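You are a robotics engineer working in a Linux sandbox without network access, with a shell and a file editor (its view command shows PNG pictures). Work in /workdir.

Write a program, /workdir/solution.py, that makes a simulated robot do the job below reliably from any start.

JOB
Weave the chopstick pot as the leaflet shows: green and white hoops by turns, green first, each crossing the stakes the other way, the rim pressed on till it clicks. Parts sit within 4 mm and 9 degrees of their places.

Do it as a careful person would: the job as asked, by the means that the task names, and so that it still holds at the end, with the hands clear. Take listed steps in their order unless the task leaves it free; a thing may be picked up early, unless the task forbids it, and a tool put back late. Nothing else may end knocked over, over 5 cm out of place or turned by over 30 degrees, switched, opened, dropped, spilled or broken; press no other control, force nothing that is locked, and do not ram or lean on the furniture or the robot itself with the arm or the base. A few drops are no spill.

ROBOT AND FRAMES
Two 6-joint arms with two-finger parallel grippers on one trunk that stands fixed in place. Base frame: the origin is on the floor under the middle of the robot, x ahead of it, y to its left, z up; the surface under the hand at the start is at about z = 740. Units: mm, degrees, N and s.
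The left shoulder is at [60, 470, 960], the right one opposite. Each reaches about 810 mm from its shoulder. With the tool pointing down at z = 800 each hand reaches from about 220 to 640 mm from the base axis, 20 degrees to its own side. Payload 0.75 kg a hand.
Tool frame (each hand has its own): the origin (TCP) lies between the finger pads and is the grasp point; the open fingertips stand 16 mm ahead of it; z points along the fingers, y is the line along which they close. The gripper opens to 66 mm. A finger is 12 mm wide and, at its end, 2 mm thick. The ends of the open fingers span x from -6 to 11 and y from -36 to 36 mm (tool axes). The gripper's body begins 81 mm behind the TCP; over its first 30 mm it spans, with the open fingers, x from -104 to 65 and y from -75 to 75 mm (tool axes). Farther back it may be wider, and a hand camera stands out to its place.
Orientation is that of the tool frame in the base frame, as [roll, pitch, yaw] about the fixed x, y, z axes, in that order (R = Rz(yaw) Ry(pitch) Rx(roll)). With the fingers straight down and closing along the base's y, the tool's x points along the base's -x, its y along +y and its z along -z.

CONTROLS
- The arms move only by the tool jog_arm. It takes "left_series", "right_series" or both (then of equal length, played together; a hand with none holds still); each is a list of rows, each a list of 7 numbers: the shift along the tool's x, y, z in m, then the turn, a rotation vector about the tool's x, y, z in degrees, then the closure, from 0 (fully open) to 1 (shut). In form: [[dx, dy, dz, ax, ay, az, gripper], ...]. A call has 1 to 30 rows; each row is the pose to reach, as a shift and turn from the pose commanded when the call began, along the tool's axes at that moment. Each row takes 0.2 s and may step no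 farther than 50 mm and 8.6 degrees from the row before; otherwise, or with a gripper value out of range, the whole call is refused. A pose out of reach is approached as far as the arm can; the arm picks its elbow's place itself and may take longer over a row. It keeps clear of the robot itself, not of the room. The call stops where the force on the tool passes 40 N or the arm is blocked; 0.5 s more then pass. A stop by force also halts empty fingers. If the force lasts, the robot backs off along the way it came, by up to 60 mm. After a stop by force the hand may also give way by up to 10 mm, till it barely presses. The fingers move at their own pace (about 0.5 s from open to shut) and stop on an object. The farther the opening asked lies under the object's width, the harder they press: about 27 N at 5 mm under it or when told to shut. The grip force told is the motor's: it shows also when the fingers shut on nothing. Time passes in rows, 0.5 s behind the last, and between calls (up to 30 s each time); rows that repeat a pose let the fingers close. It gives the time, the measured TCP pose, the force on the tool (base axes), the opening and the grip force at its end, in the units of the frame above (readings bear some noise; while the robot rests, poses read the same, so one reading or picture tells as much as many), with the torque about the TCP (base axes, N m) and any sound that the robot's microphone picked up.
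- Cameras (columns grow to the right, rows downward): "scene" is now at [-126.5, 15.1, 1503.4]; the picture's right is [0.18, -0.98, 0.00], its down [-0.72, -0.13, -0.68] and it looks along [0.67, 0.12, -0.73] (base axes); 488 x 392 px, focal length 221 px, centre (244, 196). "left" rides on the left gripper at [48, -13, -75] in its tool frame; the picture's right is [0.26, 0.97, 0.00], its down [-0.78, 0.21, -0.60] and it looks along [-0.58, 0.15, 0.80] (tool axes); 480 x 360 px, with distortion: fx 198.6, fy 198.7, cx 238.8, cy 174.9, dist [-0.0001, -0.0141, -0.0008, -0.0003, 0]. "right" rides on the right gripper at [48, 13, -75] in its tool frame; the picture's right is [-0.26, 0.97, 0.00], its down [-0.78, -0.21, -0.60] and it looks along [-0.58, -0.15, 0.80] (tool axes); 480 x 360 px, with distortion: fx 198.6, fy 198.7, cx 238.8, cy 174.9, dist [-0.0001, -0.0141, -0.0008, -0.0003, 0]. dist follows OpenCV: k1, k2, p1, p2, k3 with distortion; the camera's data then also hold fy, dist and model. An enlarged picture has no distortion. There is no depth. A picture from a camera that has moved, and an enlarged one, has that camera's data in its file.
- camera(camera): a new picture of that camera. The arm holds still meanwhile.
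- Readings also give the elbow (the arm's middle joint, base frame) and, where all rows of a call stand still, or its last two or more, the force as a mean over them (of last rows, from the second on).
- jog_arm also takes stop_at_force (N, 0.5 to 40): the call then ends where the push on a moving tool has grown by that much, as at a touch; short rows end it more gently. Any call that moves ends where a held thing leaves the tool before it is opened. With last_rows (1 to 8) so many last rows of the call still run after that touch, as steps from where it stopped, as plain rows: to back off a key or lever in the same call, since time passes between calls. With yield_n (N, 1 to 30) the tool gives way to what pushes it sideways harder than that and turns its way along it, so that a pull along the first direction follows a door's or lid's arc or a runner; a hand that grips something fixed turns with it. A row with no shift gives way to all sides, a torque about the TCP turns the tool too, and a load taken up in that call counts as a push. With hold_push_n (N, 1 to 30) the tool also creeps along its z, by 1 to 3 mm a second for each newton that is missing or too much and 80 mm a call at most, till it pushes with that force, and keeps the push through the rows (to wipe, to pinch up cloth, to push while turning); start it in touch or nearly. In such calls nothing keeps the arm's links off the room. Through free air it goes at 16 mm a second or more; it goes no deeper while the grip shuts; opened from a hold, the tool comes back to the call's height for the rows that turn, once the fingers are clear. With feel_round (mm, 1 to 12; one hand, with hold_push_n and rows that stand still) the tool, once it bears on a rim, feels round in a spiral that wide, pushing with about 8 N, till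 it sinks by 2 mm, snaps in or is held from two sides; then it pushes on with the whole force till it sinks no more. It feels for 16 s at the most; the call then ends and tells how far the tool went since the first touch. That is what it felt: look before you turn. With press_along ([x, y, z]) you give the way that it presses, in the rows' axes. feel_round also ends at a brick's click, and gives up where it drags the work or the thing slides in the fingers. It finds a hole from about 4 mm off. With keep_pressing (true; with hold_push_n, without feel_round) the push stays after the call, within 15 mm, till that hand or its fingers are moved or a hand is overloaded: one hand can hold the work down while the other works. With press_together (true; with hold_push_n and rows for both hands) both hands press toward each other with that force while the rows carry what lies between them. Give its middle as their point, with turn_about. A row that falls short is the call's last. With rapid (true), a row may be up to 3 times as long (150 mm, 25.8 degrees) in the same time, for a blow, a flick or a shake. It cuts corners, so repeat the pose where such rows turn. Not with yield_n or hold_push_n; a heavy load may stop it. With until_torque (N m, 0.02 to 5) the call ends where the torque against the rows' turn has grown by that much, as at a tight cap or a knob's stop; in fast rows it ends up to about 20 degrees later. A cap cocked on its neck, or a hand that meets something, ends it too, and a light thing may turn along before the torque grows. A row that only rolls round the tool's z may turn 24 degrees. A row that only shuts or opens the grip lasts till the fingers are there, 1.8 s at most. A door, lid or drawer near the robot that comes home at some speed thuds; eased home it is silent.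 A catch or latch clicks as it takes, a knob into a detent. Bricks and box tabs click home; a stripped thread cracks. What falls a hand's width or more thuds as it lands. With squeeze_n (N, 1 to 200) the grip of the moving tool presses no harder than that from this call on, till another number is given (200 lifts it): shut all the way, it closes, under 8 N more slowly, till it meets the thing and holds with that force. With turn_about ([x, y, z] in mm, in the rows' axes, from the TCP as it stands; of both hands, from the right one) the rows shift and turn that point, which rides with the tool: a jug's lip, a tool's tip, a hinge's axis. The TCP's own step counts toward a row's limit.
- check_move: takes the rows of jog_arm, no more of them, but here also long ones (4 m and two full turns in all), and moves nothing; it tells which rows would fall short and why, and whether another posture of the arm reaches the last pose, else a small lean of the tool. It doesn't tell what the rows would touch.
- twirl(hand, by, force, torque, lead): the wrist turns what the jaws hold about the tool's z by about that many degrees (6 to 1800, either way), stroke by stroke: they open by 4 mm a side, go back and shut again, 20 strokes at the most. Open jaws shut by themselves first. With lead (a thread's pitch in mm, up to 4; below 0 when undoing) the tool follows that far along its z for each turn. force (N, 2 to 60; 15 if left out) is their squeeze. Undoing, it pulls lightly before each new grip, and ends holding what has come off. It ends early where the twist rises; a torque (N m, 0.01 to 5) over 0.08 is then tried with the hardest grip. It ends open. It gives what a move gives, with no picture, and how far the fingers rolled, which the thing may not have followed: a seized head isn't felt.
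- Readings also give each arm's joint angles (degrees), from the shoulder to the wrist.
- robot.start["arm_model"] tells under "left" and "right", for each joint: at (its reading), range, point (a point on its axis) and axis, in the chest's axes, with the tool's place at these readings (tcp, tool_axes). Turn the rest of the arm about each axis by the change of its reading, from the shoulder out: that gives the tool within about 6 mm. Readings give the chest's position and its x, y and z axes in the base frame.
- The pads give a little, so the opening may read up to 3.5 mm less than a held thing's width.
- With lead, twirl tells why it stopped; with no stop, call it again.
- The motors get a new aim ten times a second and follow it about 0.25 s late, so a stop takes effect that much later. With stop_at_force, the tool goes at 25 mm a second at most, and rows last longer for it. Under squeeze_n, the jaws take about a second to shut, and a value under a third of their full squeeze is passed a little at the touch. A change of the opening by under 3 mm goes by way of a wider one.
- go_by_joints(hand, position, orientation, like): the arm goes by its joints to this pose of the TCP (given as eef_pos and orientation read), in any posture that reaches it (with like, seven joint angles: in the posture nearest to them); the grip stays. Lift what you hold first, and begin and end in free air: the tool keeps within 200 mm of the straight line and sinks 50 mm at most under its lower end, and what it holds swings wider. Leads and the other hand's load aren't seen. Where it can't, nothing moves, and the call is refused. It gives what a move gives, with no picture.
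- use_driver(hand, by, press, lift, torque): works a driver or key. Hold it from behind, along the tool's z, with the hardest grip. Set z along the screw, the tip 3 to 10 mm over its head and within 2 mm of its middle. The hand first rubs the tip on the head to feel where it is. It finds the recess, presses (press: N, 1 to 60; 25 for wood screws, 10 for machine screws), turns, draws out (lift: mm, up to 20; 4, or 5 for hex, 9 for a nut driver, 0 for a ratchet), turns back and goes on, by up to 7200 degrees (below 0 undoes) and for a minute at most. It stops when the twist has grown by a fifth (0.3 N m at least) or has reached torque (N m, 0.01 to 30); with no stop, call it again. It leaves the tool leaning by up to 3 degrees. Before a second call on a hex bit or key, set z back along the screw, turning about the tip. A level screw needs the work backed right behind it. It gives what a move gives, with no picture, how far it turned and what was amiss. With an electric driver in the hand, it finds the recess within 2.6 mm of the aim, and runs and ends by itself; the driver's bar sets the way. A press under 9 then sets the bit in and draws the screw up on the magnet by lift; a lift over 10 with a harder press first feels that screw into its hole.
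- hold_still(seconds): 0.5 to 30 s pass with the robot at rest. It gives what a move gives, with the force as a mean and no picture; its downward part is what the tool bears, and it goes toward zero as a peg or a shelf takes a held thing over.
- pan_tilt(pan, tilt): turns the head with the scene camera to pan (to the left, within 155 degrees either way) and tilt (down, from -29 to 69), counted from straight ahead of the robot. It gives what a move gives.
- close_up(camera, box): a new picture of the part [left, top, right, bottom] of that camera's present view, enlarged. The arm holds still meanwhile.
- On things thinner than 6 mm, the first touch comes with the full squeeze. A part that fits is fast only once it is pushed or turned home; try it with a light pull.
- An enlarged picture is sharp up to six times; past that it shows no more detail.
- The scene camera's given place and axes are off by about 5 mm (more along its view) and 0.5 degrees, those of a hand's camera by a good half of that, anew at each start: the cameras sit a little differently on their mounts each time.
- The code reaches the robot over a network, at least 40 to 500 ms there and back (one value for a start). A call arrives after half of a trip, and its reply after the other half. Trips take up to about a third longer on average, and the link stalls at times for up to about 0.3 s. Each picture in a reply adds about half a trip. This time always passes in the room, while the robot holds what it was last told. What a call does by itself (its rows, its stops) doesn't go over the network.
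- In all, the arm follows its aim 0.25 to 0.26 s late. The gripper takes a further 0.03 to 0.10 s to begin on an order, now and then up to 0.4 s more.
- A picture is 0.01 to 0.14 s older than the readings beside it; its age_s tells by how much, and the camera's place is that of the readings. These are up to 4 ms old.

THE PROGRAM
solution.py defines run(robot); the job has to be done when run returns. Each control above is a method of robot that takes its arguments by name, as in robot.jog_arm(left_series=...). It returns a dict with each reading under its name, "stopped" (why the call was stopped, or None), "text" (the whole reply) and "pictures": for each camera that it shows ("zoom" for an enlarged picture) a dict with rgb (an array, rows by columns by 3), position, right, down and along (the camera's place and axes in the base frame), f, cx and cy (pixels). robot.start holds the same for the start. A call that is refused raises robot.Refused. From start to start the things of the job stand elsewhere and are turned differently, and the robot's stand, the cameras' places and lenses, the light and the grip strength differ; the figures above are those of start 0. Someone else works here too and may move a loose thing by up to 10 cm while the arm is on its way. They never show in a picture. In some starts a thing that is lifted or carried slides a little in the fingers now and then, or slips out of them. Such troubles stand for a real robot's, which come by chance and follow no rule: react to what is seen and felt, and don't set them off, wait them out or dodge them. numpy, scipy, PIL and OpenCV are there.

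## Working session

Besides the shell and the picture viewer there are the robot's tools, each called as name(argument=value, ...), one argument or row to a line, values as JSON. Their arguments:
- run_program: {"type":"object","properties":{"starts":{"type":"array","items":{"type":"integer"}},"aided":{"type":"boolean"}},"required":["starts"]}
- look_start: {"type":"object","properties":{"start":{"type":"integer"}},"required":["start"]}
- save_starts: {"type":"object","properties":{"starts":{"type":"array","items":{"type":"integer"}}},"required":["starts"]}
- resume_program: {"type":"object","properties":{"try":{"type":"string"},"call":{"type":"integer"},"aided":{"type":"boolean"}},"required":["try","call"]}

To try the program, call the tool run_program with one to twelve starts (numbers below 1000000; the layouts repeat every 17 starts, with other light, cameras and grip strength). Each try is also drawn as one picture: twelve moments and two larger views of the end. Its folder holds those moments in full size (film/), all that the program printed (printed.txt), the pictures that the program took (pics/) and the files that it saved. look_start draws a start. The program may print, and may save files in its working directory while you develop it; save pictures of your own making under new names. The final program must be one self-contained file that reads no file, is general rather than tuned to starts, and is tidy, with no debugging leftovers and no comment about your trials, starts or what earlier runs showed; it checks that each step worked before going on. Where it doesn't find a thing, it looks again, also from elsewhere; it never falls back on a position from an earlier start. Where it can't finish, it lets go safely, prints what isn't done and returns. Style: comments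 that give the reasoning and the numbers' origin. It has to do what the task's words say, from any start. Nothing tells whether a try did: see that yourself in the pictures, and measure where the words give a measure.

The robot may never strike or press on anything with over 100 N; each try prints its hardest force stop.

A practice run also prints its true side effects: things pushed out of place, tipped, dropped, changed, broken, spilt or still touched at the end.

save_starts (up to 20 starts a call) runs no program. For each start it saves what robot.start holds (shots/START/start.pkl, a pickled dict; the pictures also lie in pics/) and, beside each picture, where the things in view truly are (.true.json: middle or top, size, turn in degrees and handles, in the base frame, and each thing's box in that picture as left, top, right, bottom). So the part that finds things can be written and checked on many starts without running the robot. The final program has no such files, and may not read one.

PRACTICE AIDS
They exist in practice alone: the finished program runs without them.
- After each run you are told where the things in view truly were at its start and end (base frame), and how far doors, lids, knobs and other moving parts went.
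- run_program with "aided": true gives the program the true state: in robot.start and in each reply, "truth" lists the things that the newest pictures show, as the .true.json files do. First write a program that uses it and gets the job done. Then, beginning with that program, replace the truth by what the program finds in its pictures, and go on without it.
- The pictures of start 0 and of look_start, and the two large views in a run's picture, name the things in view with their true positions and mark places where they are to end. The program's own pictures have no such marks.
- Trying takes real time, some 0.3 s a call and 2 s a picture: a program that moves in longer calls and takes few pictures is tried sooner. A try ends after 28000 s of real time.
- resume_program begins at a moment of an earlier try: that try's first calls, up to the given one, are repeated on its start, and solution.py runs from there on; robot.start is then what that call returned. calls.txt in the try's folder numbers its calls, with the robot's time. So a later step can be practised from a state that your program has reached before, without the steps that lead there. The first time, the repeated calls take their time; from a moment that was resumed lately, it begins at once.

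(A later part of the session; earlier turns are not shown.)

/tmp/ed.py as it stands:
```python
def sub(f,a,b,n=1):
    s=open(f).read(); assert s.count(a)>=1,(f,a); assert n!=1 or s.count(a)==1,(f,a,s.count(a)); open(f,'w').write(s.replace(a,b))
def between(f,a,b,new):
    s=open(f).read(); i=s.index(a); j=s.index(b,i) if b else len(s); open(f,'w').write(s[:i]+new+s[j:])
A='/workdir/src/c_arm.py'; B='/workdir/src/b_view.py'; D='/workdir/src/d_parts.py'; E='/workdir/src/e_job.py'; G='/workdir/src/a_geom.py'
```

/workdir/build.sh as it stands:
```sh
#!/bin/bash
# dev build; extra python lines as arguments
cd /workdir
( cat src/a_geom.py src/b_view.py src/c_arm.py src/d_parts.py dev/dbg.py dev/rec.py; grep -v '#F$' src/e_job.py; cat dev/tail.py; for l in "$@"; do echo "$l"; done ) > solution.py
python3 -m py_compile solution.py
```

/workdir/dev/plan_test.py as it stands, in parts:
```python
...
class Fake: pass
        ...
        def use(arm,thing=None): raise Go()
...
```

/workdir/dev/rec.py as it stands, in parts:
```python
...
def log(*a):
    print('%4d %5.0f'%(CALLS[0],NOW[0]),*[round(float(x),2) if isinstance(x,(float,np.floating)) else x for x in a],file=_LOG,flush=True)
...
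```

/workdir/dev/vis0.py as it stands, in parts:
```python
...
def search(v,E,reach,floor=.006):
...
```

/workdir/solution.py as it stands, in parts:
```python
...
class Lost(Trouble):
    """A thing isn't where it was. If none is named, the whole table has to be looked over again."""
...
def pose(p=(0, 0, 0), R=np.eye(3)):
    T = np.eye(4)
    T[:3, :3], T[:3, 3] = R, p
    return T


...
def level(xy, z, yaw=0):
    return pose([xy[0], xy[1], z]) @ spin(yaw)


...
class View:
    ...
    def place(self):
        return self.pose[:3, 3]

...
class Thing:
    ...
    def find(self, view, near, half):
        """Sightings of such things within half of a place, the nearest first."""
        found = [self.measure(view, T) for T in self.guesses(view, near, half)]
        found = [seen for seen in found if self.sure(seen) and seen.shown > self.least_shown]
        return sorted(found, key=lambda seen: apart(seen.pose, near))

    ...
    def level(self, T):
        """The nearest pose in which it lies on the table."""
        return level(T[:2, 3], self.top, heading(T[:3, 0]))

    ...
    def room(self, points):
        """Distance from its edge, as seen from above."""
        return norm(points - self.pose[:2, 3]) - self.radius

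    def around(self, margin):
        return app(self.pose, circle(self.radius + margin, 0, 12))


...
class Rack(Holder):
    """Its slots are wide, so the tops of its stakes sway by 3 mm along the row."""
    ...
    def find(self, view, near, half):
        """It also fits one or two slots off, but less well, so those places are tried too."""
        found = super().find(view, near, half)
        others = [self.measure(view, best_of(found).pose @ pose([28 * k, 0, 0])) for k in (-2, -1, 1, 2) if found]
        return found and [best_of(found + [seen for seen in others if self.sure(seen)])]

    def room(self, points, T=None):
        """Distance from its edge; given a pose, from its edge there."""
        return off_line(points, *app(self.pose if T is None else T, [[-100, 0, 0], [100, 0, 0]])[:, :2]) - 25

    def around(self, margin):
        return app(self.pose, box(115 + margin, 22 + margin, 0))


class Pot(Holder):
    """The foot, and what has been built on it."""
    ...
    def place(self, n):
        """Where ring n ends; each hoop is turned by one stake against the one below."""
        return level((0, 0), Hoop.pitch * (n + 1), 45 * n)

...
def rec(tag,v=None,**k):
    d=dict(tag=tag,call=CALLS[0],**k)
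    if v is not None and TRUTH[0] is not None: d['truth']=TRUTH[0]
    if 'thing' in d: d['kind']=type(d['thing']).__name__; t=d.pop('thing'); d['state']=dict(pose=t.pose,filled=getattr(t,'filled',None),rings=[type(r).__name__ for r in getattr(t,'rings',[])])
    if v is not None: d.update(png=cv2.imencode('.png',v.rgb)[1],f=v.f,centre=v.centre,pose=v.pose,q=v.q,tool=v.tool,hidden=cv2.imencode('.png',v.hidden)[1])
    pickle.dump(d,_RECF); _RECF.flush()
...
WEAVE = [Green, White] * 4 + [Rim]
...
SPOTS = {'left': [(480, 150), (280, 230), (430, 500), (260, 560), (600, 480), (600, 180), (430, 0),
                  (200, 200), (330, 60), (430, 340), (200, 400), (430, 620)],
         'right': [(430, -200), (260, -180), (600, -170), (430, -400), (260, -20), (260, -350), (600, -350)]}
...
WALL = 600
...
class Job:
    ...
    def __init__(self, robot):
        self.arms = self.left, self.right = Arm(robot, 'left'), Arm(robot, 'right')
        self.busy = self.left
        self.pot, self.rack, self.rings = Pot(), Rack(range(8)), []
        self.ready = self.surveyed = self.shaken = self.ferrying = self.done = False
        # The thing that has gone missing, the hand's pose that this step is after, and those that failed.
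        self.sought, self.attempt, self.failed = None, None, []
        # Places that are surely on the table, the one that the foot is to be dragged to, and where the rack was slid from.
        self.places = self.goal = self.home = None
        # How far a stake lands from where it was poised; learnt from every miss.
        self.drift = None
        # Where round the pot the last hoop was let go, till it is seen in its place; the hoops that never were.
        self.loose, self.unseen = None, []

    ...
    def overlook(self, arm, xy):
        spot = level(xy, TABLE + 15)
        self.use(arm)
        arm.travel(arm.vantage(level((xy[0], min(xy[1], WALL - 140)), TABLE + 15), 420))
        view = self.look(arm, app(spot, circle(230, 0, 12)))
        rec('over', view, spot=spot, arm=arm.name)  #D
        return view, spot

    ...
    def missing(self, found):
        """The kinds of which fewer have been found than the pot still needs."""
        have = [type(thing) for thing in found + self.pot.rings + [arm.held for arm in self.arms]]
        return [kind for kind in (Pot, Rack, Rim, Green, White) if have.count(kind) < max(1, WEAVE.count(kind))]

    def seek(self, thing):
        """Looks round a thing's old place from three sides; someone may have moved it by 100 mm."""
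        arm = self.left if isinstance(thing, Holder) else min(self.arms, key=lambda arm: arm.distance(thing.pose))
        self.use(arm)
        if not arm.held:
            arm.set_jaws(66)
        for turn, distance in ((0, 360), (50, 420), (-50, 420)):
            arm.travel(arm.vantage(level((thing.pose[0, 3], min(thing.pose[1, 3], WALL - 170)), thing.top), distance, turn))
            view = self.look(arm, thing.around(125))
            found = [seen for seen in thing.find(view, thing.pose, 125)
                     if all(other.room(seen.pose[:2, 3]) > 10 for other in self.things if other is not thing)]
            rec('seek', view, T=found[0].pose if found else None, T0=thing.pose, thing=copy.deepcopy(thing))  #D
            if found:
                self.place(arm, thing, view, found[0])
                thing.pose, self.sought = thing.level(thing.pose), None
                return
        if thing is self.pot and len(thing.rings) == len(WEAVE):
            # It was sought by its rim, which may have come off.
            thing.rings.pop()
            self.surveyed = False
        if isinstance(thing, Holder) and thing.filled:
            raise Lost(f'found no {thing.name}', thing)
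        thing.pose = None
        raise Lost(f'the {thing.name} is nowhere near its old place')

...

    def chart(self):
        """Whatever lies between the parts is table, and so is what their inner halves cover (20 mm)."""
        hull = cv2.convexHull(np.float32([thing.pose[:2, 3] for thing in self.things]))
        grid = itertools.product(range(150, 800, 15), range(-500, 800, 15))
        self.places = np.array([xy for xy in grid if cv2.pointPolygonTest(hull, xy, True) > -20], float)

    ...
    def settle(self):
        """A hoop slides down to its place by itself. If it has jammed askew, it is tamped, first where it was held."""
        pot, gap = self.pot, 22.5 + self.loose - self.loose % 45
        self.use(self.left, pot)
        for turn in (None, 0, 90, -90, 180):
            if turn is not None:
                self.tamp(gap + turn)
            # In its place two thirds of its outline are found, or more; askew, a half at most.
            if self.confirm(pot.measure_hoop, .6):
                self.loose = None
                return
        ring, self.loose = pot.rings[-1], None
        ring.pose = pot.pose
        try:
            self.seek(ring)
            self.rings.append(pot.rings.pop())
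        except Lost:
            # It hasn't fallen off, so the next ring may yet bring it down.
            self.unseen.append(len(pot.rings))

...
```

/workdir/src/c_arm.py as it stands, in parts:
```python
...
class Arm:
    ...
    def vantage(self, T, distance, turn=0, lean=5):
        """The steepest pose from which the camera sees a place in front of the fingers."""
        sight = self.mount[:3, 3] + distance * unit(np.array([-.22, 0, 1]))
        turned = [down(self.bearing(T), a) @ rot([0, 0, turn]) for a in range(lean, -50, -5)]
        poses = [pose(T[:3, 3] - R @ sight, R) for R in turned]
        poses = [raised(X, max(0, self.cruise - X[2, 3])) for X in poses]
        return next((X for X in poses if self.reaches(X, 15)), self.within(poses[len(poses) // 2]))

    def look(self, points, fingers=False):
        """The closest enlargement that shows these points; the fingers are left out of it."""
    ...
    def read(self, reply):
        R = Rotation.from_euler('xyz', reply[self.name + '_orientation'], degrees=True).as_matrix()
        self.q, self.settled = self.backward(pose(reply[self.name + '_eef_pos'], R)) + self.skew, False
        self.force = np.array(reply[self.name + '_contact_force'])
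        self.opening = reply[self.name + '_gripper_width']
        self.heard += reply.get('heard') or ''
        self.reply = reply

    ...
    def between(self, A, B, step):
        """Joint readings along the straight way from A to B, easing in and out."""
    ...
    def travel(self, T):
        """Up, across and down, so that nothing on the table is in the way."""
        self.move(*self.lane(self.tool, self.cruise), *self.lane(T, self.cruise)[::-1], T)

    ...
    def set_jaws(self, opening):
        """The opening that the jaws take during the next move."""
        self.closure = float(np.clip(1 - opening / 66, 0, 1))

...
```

View /tmp/m.png

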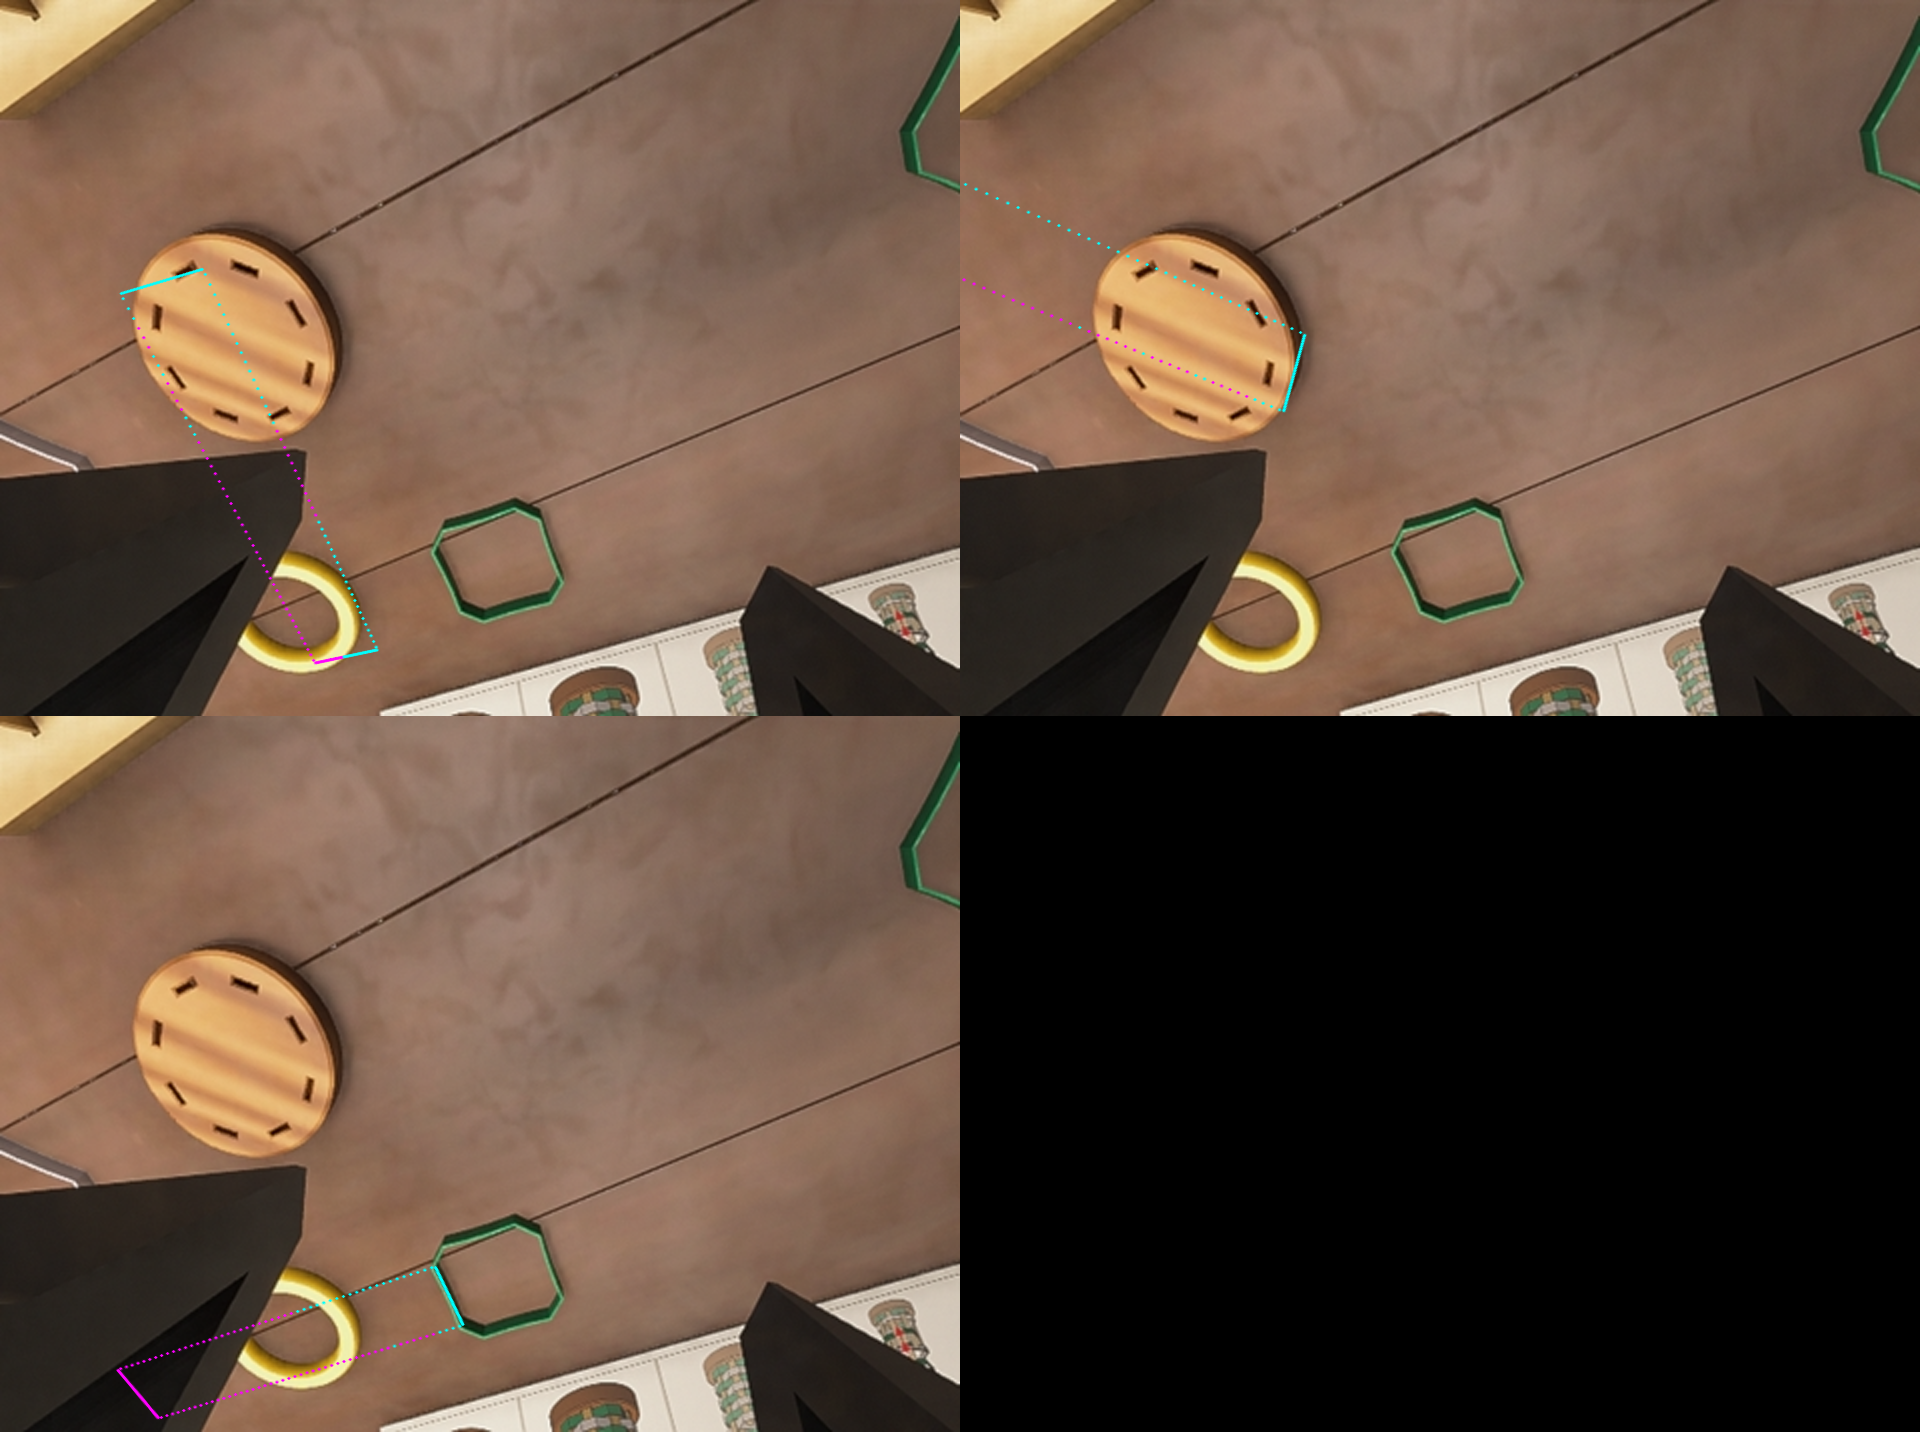

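```bash
cd /workdir; python3 - <<'EOF'
import glob,re,numpy as np
first=[];later=[]
for f in sorted(glob.glob('runs/0[23]*/log.txt')):
    for l in open(f):
        if 'see left rack' in l:
            m=re.search(r'(False|\]) ([01]\.\d+) \[',l.split('moved')[1])
            (first if 'moved False' in l else later).append((float(m.group(2)),f.split('/')[1],l.split()[0]))
print(len(first),sorted(first)[:12]); print(len(later),sorted(later)[:20])
EOF
grep -n -A22 "def vantage" src/c_arm.py; grep -n -A30 "def calibrate" src/c_arm.py; ls runs/*/rec.pk | wc -l
```

```text
74 [(0.8, '033_start103', '34'), (0.9, '024_start11', '30'), (0.91, '024_start16', '32'), (0.93, '021_start8', '32'), (0.94, '021_start16', '32'), (0.95, '031_start43', '34'), (0.96, '024_start27', '31'), (0.96, '026_start27', '31'), (0.97, '024_start18', '32'), (0.98, '021_start5', '30'), (0.98, '024_start29', '31'), (0.98, '026_start5', '31')]
659 [(0.78, '021_start1', '209'), (0.78, '022_start5', '119'), (0.79, '021_start1', '134'), (0.79, '022_start5', '82'), (0.8, '021_start1', '176'), (0.82, '021_start10', '72'), (0.82, '026_start27', '181'), (0.83, '021_start10', '106'), (0.83, '021_start10', '132'), (0.83, '024_start18', '40'), (0.83, '031_start46', '334'), (0.85, '021_start6', '111'), (0.85, '021_start6', '163'), (0.86, '021_start6', '137'), (0.87, '032_start100', '48'), (0.89, '027_start38', '45'), (0.91, '027_start31', '45'), (0.93, '027_start32', '48'), (0.93, '032_start116', '45'), (0.94, '027_start35', '44')]
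123:    def vantage(self, T, distance, turn=0, lean=5):
124-        """The steepest pose from which the camera sees a place in front of the fingers."""
125-        sight = self.mount[:3, 3] + distance * unit(np.array([-.22, 0, 1]))
126-        turned = [down(self.bearing(T), a) @ rot([0, 0, turn]) for a in range(lean, -50, -5)]
127-        poses = [pose(T[:3, 3] - R @ sight, R) for R in turned]
128-        poses = [raised(X, max(0, self.cruise - X[2, 3])) for X in poses]
129-        return next((X for X in poses if self.reaches(X, 15)), self.within(poses[len(poses) // 2]))
130-
131-    def look(self, points, fingers=False):
132-        """The closest enlargement that shows these points; the fingers are left out of it."""
133-        f, centre = self.lens
134-        c = app(inv(self.camera(self.q, self.errors)), np.reshape(points, (-1, 3)))
135-        size = np.array([480, 360])
136-        uv = np.clip(centre + f * c[:, :2] / np.maximum(c[:, 2:], 1), 0, size)
137-        half = size * np.clip((np.ptp(uv, axis=0) / size).max(), 1 / 6, .99) / 2
138-        middle = np.clip((uv.min(0) + uv.max(0)) / 2, half, size - half)
139-        reply = self.robot.close_up(camera=self.name, box=np.r_[middle - half, middle + half].tolist())
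140-        view = View(reply['pictures']['zoom'])
141-        # A hand that bears on something may have crept on since the last reading.
142-        view.q = self.backward(view.pose @ inv(self.told_mount))
143-        self.skew, self.q = self.skew + (view.q - self.q) * self.settled, view.q
144-        view.pose, view.tool = self.camera(self.q, self.errors), self.tool
145-        return view if fingers else view.behind(app(view.tool, (part + [0, self.opening / 2, 0]) * [1, side, 1])
161:    def calibrate(self, view, seen, height, again=False):
162-        """Refines the errors (Kalman filter) from a level thing of known height.
163-
164-        The errors change a little with posture, so each new thing starts from the base ones;
165-        again tells that it is the thing last seen, and hasn't moved. Returns its new pose.
166-        """
167-        relative = inv(view.pose) @ seen.pose
168-        if not again:
169-            self.errors = self.base[0].copy()
170-            T = self.camera(view.q, self.errors) @ relative
171-            self.errors[6:] = *T[:2, 3], heading(T[:3, 0])
172-            self.doubt = self.base[1] + np.diag([.2] * 6 + [300, 300, 100]) ** 2
173-
174-        def gaps(x):
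175-            return six(inv(level(x[6:], height, x[8])) @ self.camera(view.q, x) @ relative)
176-
177-        # What constant errors leave unexplained between near postures: .5 mm and .25 degrees.
178-        x, noise = self.errors, seen.doubt + np.diag([.5, .5, .5, .25, .25, .25]) ** 2
179-        for _ in range(2):
180-            gap, slopes = slope_of(gaps, x)
181-            gain = self.doubt @ slopes.T @ np.linalg.inv(slopes @ self.doubt @ slopes.T + noise)
182-            x = self.errors - gain @ (gap + slopes @ (self.errors - x))
183-        self.errors, self.doubt = x, self.doubt - gain @ slopes @ self.doubt
184-        return self.camera(view.q, x) @ relative
185-
186-    def keep_errors(self):
187-        self.base = self.errors, np.pad(self.doubt[:6, :6], (0, 3))
188-
189-    # ---- moving
190-
191-    def read(self, reply):
47
```

```bash
cd /workdir; grep -B22 -A3 "TROUBLE the white" runs/033_start100/log.txt | grep -v " trim " | cut -c1-150; echo; grep -B10 -A6 "TROUBLE the rim" runs/033_start107/log.txt | grep -v " trim " | cut -c1-150
```

```text
 396   646     held green hoop [-0.01 -0.05 -0.13  0.05  0.18  0.01] 0.89 0.2
 396   646    seen [ 0.3  -1.22 -3.2   0.38  0.24  0.18] -3.49 -2.9
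 397   649    deep [  0.08  -0.13 -10.14   1.21   0.39   0.14] [-1.7  0.8  4.4]
 398   650   !! left None ['heard: thud'] {'heard': 'thud'}
 399   652 --- step
 400   652     see left foot [407.9  146.74 766.21  -0.09   0.02  39.18] moved [ 0.13 -0.07  2.33 -0.52 -0.    0.34] 0.82 [ 2.03  0.25  0.18 -2.91 -0.
 400   652 --- step
 400   652   options [np.float64(34.0), np.float64(inf), np.float64(inf)]
 400   652 take white hoop left False lean 15.0 [-65.88  68.54  43.38   4.29  52.94  -5.28]
 402   658     see left white hoop [378.53 -84.31 754.72   0.64   0.55  72.69] moved [-2.69 -4.96  1.46  1.2   0.1   0.3 ] 0.83 [ 2.01  0.46 -0.38 -2.
 404   660     see left white hoop [377.5  -83.42 754.43   0.25   0.42  72.55] moved [-0.42  0.37 -0.31 -0.56  0.25 -0.17] 0.68 [ 2.02  0.32 -0.15 -2.
 408   669   at [ 3.63  0.96  3.15 -0.17  0.38 -0.02]
 410   671   at [ 1.66 -0.57  1.58  0.17  0.26  0.48]
 412   674   at [ 0.71 -0.03 -0.31 -0.03  0.08  0.09]
 415   677     held white hoop [ 0.57  0.75  0.12  0.52 -1.82  0.95] 0.79 0.0
 415   677 --- step
 415   677 weave 3 white hoop 405 [-48.15  24.23  90.92   0.45  48.4    3.23] side [-13.86  34.    13.03]
 417   684     see left foot [406.41 147.79 766.22  -0.17   0.04  39.42] moved [-0.46 -0.35  1.18 -0.34  0.05  0.39] 0.76 [ 2.05  0.23  0.38 -2.93 -0.
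 419   686     held white hoop [-0.15 -0.13 -0.42  0.46  0.23 -0.27] 0.53 0.0
 419   686 TROUBLE the white hoop is not seen in the fingers
 419   686 --- step
 421   690 rise left [ 0.01  0.08  0.73 -0.08 -0.21  0.04]
 421   690 --- step
--
 536   893     see left foot [408.06 148.75 766.87  -0.35   0.09  40.56] moved [ 0.4   0.07  2.94 -0.22  0.08  0.22] 0.7 [ 1.97  0.41  0.12 -2.63 -0.0
 536   893      poised [ 0.29 -1.73] 1.91
 539   898     see left foot [407.18 148.05 766.08  -0.22  -0.02  40.02] moved [-0.33  0.2  -3.43  0.39 -0.27 -0.32] 0.68 [ 2.02 -0.03  0.34 -2.83 -0.
 539   898      poised [0.41 2.21] 10.91
 541   900     see left foot [408.26 149.04 766.62  -0.31   0.08  40.6 ] moved [ 0.72 -0.05  2.99 -0.34  0.24  0.37] 0.66 [ 1.97  0.38  0.13 -2.64 -0.
 541   900      poised [-0.21 -1.5 ] 4.02
 544   905     see left foot [407.15 148.25 766.06  -0.25  -0.02  40.16] moved [-0.61 -0.01 -3.13  0.29 -0.22 -0.25] 0.69 [ 2.02 -0.06  0.37 -2.82 -0.
 544   905      poised [0.31 1.74] 10.3
 550   916     see left foot [408.12 148.99 766.79  -0.34   0.12  40.65] moved [ 0.29  0.02  3.41 -0.33  0.32  0.25] 0.67 [ 1.96  0.39  0.13 -2.59 -0.
 550   916      poised [ 1.5  -1.69] 4.73
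 550   916 TROUBLE the white hoop cannot be brought over its place
 550   916 --- step
 552   920 rise left [ 0.03  0.21  0.73 -0.1  -0.19  0.03]
 552   920 --- step

 709  1327     see left foot [537.09 356.05 765.62   0.09  -0.89  25.05] moved [ 0.36  0.02 -0.53  0.19 -0.07  0.08] 0.73 [-1.22 -0.08  0.44  1.78 -1.
 710  1327     held white hoop [-0.03 -0.   -0.02  0.07 -0.03 -0.  ] 0.65 0.3
 710  1327    seen [-0.44  0.2  -3.43 -0.29 -0.97  0.19] -4.07 -2.79
 711  1330    deep [ 0.55  0.53 -9.61 -0.09 -1.69  0.26] [-4.5  0.1  3.2]
 713  1334 --- step
 714  1334     see left foot [537.47 354.35 765.88  -1.77   0.71  25.85] moved [-5.28 -4.72 -0.49 -2.3   2.68 -0.71] 0.62 [-1.49 -0.08  0.11  2.94 -1.
 714  1334 --- step
 714  1334   options [np.float64(inf), np.float64(208.0), inf, np.float64(140.0)]
 714  1334 drag rim right [601.81 -37.1 ] [540.  55.] lean 35.0
 718  1346     see right rim [598.11 -48.63 753.96   0.56   0.15  -3.03] moved [ -1.09 -13.85   6.72   0.96   0.32   0.01] 0.91 [-1.59 -0.38  0.83  3.
 721  1348 TROUBLE the rim is not where it was
 721  1348 --- step
 723  1355 rise right [-0.03  0.95  0.09 -0.14  0.26 -0.04]
 723  1355 --- step
 725  1358     see right rim [598.24 -42.26 754.03   0.54  -0.24  -2.07] moved [ 4.16  1.09 11.58  0.42 -0.91  0.  ] 0.98 [-1.34  0.24  0.5   3.84  1.
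 725  1358 --- step
 725  1358   options [np.float64(inf), np.float64(201.0), inf, np.float64(144.0)]
```

```bash
cd /workdir; python3 - <<'EOF'
exec(open('/tmp/ed.py').read())
between(E,'    def seek(self, thing):','    def chart(self):','''    def find_near(self, thing):
        """Whether a thing is seen round its old place, from one of three sides; someone may have moved it by 100 mm."""
        arm = self.left if isinstance(thing, Holder) else min(self.arms, key=lambda arm: arm.distance(thing.pose))
        self.use(arm)
        if not arm.held:
            arm.set_jaws(66)
        for turn, distance in ((0, 360), (50, 420), (-50, 420)):
            arm.travel(arm.vantage(level((thing.pose[0, 3], min(thing.pose[1, 3], WALL - 170)), thing.top), distance, turn))
            view = self.look(arm, thing.around(125))
            found = [seen for seen in thing.find(view, thing.pose, 125)
                     if all(other.room(seen.pose[:2, 3]) > 10 for other in self.things if other is not thing)]
            rec('seek', view, T=found[0].pose if found else None, T0=thing.pose, thing=copy.deepcopy(thing))  #D
            if found:
                self.place(arm, thing, view, found[0])
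                thing.pose = thing.level(thing.pose)
                return True
        return False

    def seek(self, thing):
        if self.find_near(thing):
            self.sought = None
            return
        if thing is self.pot and len(thing.rings) == len(WEAVE):
            # It was sought by its rim, which may have come off.
            thing.rings.pop()
            self.surveyed = False
        if isinstance(thing, Holder) and thing.filled:
            raise Lost(f'found no {thing.name}', thing)
        thing.pose = None
        raise Lost(f'the {thing.name} is nowhere near its old place')

    def survey(self):
        """Looks the table over, till everything is found."""
        found = [holder for holder in (self.pot, self.rack) if holder.pose is not None]
        spots = list(self.spots)
        while spots and self.missing(found):
            # The white hoops and the rim mostly lie to the right, the rest to the left.
            kinds = self.missing(found)
            side = self.left if {Pot, Rack, Green} & set(kinds) else self.right
            arm, xy = spots.pop(next((i for i, (arm, _) in enumerate(spots) if arm is side), 0))
            view, spot = self.overlook(arm, xy)
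            for kind in kinds:
                if arm is self.right and issubclass(kind, Holder):
                    continue
                for seen in {Pot: self.pot, Rack: self.rack}.get(kind, kind()).find(view, spot, 230):
                    # The rim comes first, as its edges can pass for a white hoop's.
                    if kind in self.missing(found) and all(other.room(seen.pose[:2, 3]) > 10 for other in found):
                        thing = {Pot: self.pot, Rack: self.rack}.get(kind, kind())
                        self.place(arm, thing, view, seen)
                        thing.pose = thing.level(thing.pose)
                        found.append(thing)
            # Half hidden by a finger, a seam in the table can pass for the rack's edge, so the rack gets a closer look.
            if Rack in kinds and self.rack in found and not self.find_near(self.rack):
                found.remove(self.rack)
                self.rack.pose = None
        self.rings = [thing for thing in found if isinstance(thing, Ring)]
        if self.missing(found):
            # A look-alike may have taken a thing's place, so next time other pictures come first.
            self.spots.reverse()
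            raise Lost(f'found no {self.missing(found)[0].name}')
        if self.places is None:
            self.chart()
        self.surveyed = True

''')
sub(E,'''        self.pot, self.rack, self.rings = Pot(), Rack(range(8)), []
''','''        self.pot, self.rack, self.rings = Pot(), Rack(range(8)), []
        self.spots = [(arm, xy) for arm in self.arms for xy in SPOTS[arm.name]]
''')
sub(E,'''        try:
            self.seek(ring)
            self.rings.append(pot.rings.pop())
        except Lost:
            # It hasn't''','''        if self.find_near(ring):
            self.rings.append(pot.rings.pop())
        else:
            # It hasn't''')
EOF
./build.sh; python3 dev/undef.py solution.py | grep -v "unused local"; cat src/c_arm.py | sed -n 186,345p; cat dev/plan_test.py | head -60
```

```text
unused def draw
unused def save
unknown attr arm __dict__ 1118
unknown attr arm __dict__ 1118
unknown attr arm __dict__ 1118
unknown attr job __dict__ 1120
    def keep_errors(self):
        self.base = self.errors, np.pad(self.doubt[:6, :6], (0, 3))

    # ---- moving

    def read(self, reply):
        R = Rotation.from_euler('xyz', reply[self.name + '_orientation'], degrees=True).as_matrix()
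        self.q, self.settled = self.backward(pose(reply[self.name + '_eef_pos'], R)) + self.skew, False
        self.force = np.array(reply[self.name + '_contact_force'])
        self.opening = reply[self.name + '_gripper_width']
        self.heard += reply.get('heard') or ''
        self.reply = reply

    def rise(self):
        """Goes up by the one control that takes a pose outright; from then on the aim is known."""
        self.aim = self.within(raised(self.forward(self.q), max(5, 1025 - self.tool[2, 3])))
        angles = Rotation.from_matrix(self.aim[:3, :3]).as_euler('xyz', degrees=True)
        self.read(self.robot.go_by_joints(hand=self.name, position=self.aim[:3, 3].tolist(), orientation=angles.tolist(),
                                          like=list(self.reply[self.name + '_joint angles'])))
        log('rise', self.name, self.q - self.backward(self.aim))  #D

    def recover(self):
        """Gets clear of the table, and sure of the aim again, which a stop leaves in doubt."""
        self.move(self.tool, *self.lane(self.tool, max(1020, self.cruise)), step=15, free=False)
        self.rise()

    def send(self, aims):
        """Plays joint aims as rows of jog_arm. Returns whether it ran to the end."""
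        poses, last = [], self.backward(self.aim)
        for q in aims:
            step = six(inv(self.forward(last)) @ self.forward(q))
            count = int(max(norm(step[:3]) / 46, norm(step[3:]) / 8)) + 1
            poses += [self.forward(last + (q - last) * (i + 1) / count) for i in range(count)]
            last = q
        for i in range(0, len(poses), 30):
            rows = [[*(six(inv(self.aim) @ T) * ([.001] * 3 + [1] * 3)).tolist(), self.closure]
                    for T in poses[i:i + 30]]
            self.read(self.robot.jog_arm(**{self.name + '_series': rows}))
            self.aim = poses[i:i + 30][-1]
            note(self)  #D
            if self.reply['stopped'] or 'out of reach' in self.reply['text']:
                self.aim = self.forward(self.q)
                if self.held and 'left the tool' in self.reply['text']:
                    raise Slip(f'the {self.held.name} has slipped from the fingers')
                return False
        return True

    def follow(self, path, free=True):
        """Goes through joint readings, leading each joint by its lag.

        In free air it learns the lag, and a stop is a trouble.
        """
        path = np.array([self.q, *path])
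        sense = np.sign(np.diff(path, axis=0)) * (np.ptp(path, axis=0) > .03)
        lead = sense * (self.lag[1] - self.lag[0]) / 2 - self.lag.mean(0)
        done = self.send([path[0] + lead[0], *(path[1:] + lead), path[-1] + lead[-1]])
        if free:
            if not done:
                raise Trouble(f'the {self.name} arm was stopped: {self.reply["stopped"]}')
            rec('mv', kind='move', aim=path[-1] + lead[-1], q=self.q, sense=sense[-1], target=path[-1], arm=self.name)  #D
            miss = np.clip(self.q - path[-1], -1, 1)
            self.lag += miss * np.where(sense[-1] > 0, [[.4], [.2]], [[.2], [.4]]) * abs(sense[-1])

    def between(self, A, B, step):
        """Joint readings along the straight way from A to B, easing in and out."""
        first, last = self.joints(A), self.joints(B)
        count = int(1.3 * max(norm(B[:3, 3] - A[:3, 3]) / step, norm(last - first) / 7)) + 1
        path = []
        for t in np.arange(1, count + 1) / count:
            t = .5 * t + .25 - .25 * np.cos(np.pi * t)
            z = unit(A[:3, 2] * (1 - t) + B[:3, 2] * t)
            x = unit(np.cross([0, 1, 0], z))
            wrist = self.shoulder + self.wrist(A) * (1 - t) + self.wrist(B) * t
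            q = self.joints(pose(wrist + HAND * z, np.c_[x, np.cross(z, x), z]))
            path.append(np.r_[q[:5], first[5] * (1 - t) + last[5] * t])
        return path

    def move(self, *poses, step=35, free=True):
        poses = [self.tool, *poses]
        self.follow([q for A, B in zip(poses, poses[1:]) for q in self.between(A, B, step)], free)

    def lane(self, T, height):
        """The way from a pose up to a height."""
        rise = height - T[2, 3]
        return [self.within(raised(T, rise * t)) for t in (.4, 1) if rise > 5]

    def travel(self, T):
        """Up, across and down, so that nothing on the table is in the way."""
        self.move(*self.lane(self.tool, self.cruise), *self.lane(T, self.cruise)[::-1], T)

    def park(self):
        self.travel(pose([330, 470 * self.side, max(1020, self.cruise)], down(180)))

    def swing(self, point, depth):
        """Where a point (base frame) gets as the shoulder alone lowers it by depth, and the joints' change."""
        arm = point - self.shoulder
        reach = norm(arm[:2])
        return point + depth * np.r_[arm[:2] * arm[2] / reach ** 2, -1], SHOULDER * np.degrees(depth / reach)

    def miss(self, T, point):
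        """Where a point (tool frame) would land if it sank now, and its height; both from where pose T has it."""
        now, goal = app(self.tool, point), app(T, point)
        return (self.swing(now, now[2] - goal[2])[0] - goal)[:2], now[2] - goal[2]

    def trim(self, T, point=TIP, near=1.2, height=0, tries=5):
        """Brings a point (tool frame) to where pose T has it, or to where it can sink there from that height.

        On small steps the joints stick and then jump by 3 mm. A dying wobble leaves each in the middle
        of its play instead, with a scatter of .6 mm; the shoulder comes from above, as it will go on.
        Returns whether it got within near.
        """
        target = self.joints(T) - self.swing(app(T, point), height)[1]
        for _ in range(tries):
            sag, play = self.lag.mean(0), (self.lag[1] - self.lag[0]) / 2
            wobble = np.array([(play + size) * sense for size, sense in zip(
                (.5, .4, .3, .2, .1, 0, 0, 0), (-1, 1, -1, 1, -1, 1, 0, 0))])
            wobble[:, 1] = play[1] * np.array([-1, -1, -1, 1, 1, 1, 1, 1]) - [.9, .9, .9, .9, .45, 0, 0, 0]
            if not self.send(target - sag + wobble):
                raise Trouble(f'the {self.name} arm was stopped: {self.reply["stopped"]}')
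            self.lag, self.settled = self.lag + .5 * np.clip(self.q - target, -1, 1), True
            aside, above = self.miss(T, point)
            log('      trim', aside, above - height, self.q - target); rec('mv', kind='trim', aim=target - sag, q=self.q, arm=self.name)  #D
            if norm(aside) < near and abs(above - height) < 2:
                return True
        return False

    def sink(self, point, depth):
        """Lowers a point (tool frame) by the shoulder alone, which strays least from its way."""
        change = self.swing(app(self.tool, point), depth)[1]
        aim = self.backward(self.aim)
        aim[1] = self.q[1] - self.lag[0, 1]
        self.send([aim + change * t for t in [*np.linspace(0, 1, int(depth / 3.5) + 2)[1:], 1]])

    def load(self, force, q):
        """How far the joints' aims must lead for the fingertips to press down with a force.

        Shoulder and elbow give by 1 degree for 5.6 N m. A lower aim for the tool would push sideways too.
        """
        lever = slope_of(lambda q: app(self.forward(q), TIP), q)[1][2] * 180 / np.pi / 1000
        return -force * lever / 5.6 * [0, 1, 1, 0, 0, 0]

    def press(self, force):
        self.follow([self.q + self.load(force, self.q) * t for t in (.3, .6, 1, 1.001, 1.002)], free=False)

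    def touch(self, T, force):
        """Sets the fingertips down from 10 mm above a pose, and presses with a force."""
        self.move(raised(T, 10), step=12)
        self.trim(raised(T, 10), near=1.5)
        self.move(raised(T, -2), step=4, free=False)
        self.press(force)

    def set_jaws(self, opening):
        """The opening that the jaws take during the next move."""
        self.closure = float(np.clip(1 - opening / 66, 0, 1))

    def grip(self, opening):
        self.set_jaws(opening)
        self.send([self.q - self.lag.mean(0)] * 4)


exec(open('/workdir/dev/show.py').read().split("if __name__")[0])
import pickle
sys.path.insert(0,'/workdir/dev'); from layouts import things
RIMS=pickle.load(open('/workdir/dev/rims.pkl','rb')); RIMS[11]=np.array([645,-50.])
class Fake: pass
def setup(s,seed=0):
    rng=np.random.default_rng(seed+s*100); r=Fake(); r.start=pickle.load(open(f'/workdir/shots/{s}/start.pkl','rb'))
    J=Job(r); th=things(s); st=np.array([t['centre'] for t in th if 'stake' in t['name']])
    f=[t for t in th if 'foot' in t['name']][0]; J.pot.pose=level(f['centre'],766,f['yaw']+rng.uniform(0,45))
    J.rack.pose=level(st.mean(0),770,heading(st[-1]-st[0]))
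    hs=sorted([t for t in th if 'hoop' in t['name']],key=lambda t:-t['centre'][1])
    for i,t in enumerate(hs):
        h=(Green if i<4 else White)(); h.pose=level(t['centre'],h.top,rng.uniform(0,90)); J.rings.append(h)
    h=Rim(); h.pose=level(RIMS[s],h.top); J.rings.append(h)
    mid=np.mean([t['centre'][:2] for t in hs[4:]],0)
    while 1:
        p=mid+rng.uniform([-20,-200],[200,100])
        if all(t.room(p)>62 for t in J.things) and norm(p-J.right.shoulder[:2])<600: break
    h=White(); h.pose=level(p,h.top,rng.uniform(0,90)); J.rings.append(h)
    if seed:
        for t in J.things: t.pose[:2,3]+=rng.normal(0,4,2)
    J.chart(); return J,rng
def simulate(s,seed=0,shove=None):
    t0=time.time(); J,rng=setup(s,seed); out=[]; L=J.left
    if shove:
        t=[t for t in J.things if t.name==shove][0]
        while 1:
            p=t.pose[:2,3]+85*way(rng.uniform(0,360))[:2]
            if all(o.room(p)>t.radius+5 for o in J.things if o is not t): break
        t.pose[:2,3]=p; out.append('shoved to %.0f %.0f'%tuple(p))
    def take_ring(ring,arm,G,hold,ferrying=False):
        J.rings.remove(ring); lean='%d/%d'%(round(180-tilt(hold)),round(180-tilt(G)))
        if ferrying:
            c,T=J.best_place(arm,ring,hold); ring.pose=T; J.rings.append(ring); out.append(f'{ring.name[0]}{arm.name[0].upper()}{lean}>{L.distance(T):.0f}')
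        else:
            n=len(J.pot.rings); c=min(J.strain(arm,J.pot.pose@level((0,0),143,t)@inv(hold),10,J.solids(J.pot),lift=25) for t in range(45*n,45*n+360,max(ring.period,30)))
            J.pot.rings.append(ring); out.append(f'[{ring.name[0]}{lean}]' if c<40 else f'[{ring.name[0]}{lean}:{c:.0f}]')
    def drag(thing,arm,goal,T,opening):
        out.append(f'drag-{thing.name[0]}{arm.name[0].upper()}{norm(goal-thing.pose[:2,3]):.0f}/{180-tilt(T):.0f}>{norm(goal-L.shoulder[:2]):.0f}'); thing.pose[:2,3]=goal
    J.take_ring=take_ring; J.drag=drag
    try:
        for i in range(12):
            if L.distance(J.pot.pose)>NEAR_ENOUGH: J.fetch_foot()
        out.append('pot%.0f'%L.distance(J.pot.pose))
        class Go(Exception): pass
        def approach(arm,thing,G,opening,height):
            goal=J.berth; out.append(f'slide{apart(goal,thing.pose):.0f}@{G[0,3]:.0f}/{180-tilt(G):.0f}')
            if J.home is None: J.home=thing.pose
            thing.pose=goal; return False
        def use(arm,thing=None): raise Go()
        J.approach=approach; J.use=use
        for i in range(30):
            if not J.rack.filled: break
            try: J.take_stake()
            except Go:
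                k=min(J.rack.filled,key=lambda k:L.distance(J.rack.pose@J.rack.seat(k))); G=inv(J.rack.pose@J.rack.seat(k))@J.attempt
                c,j,turn=J.best_slot(inv(G)); J.rack.filled.remove(k); J.pot.filled.add(j)
                out.append(f'{j}'+(f'/{180-tilt(G):.0f}' if tilt(G)<179 else ''))
        for i in range(5):
            if J.home is not None: J.return_rack()
```

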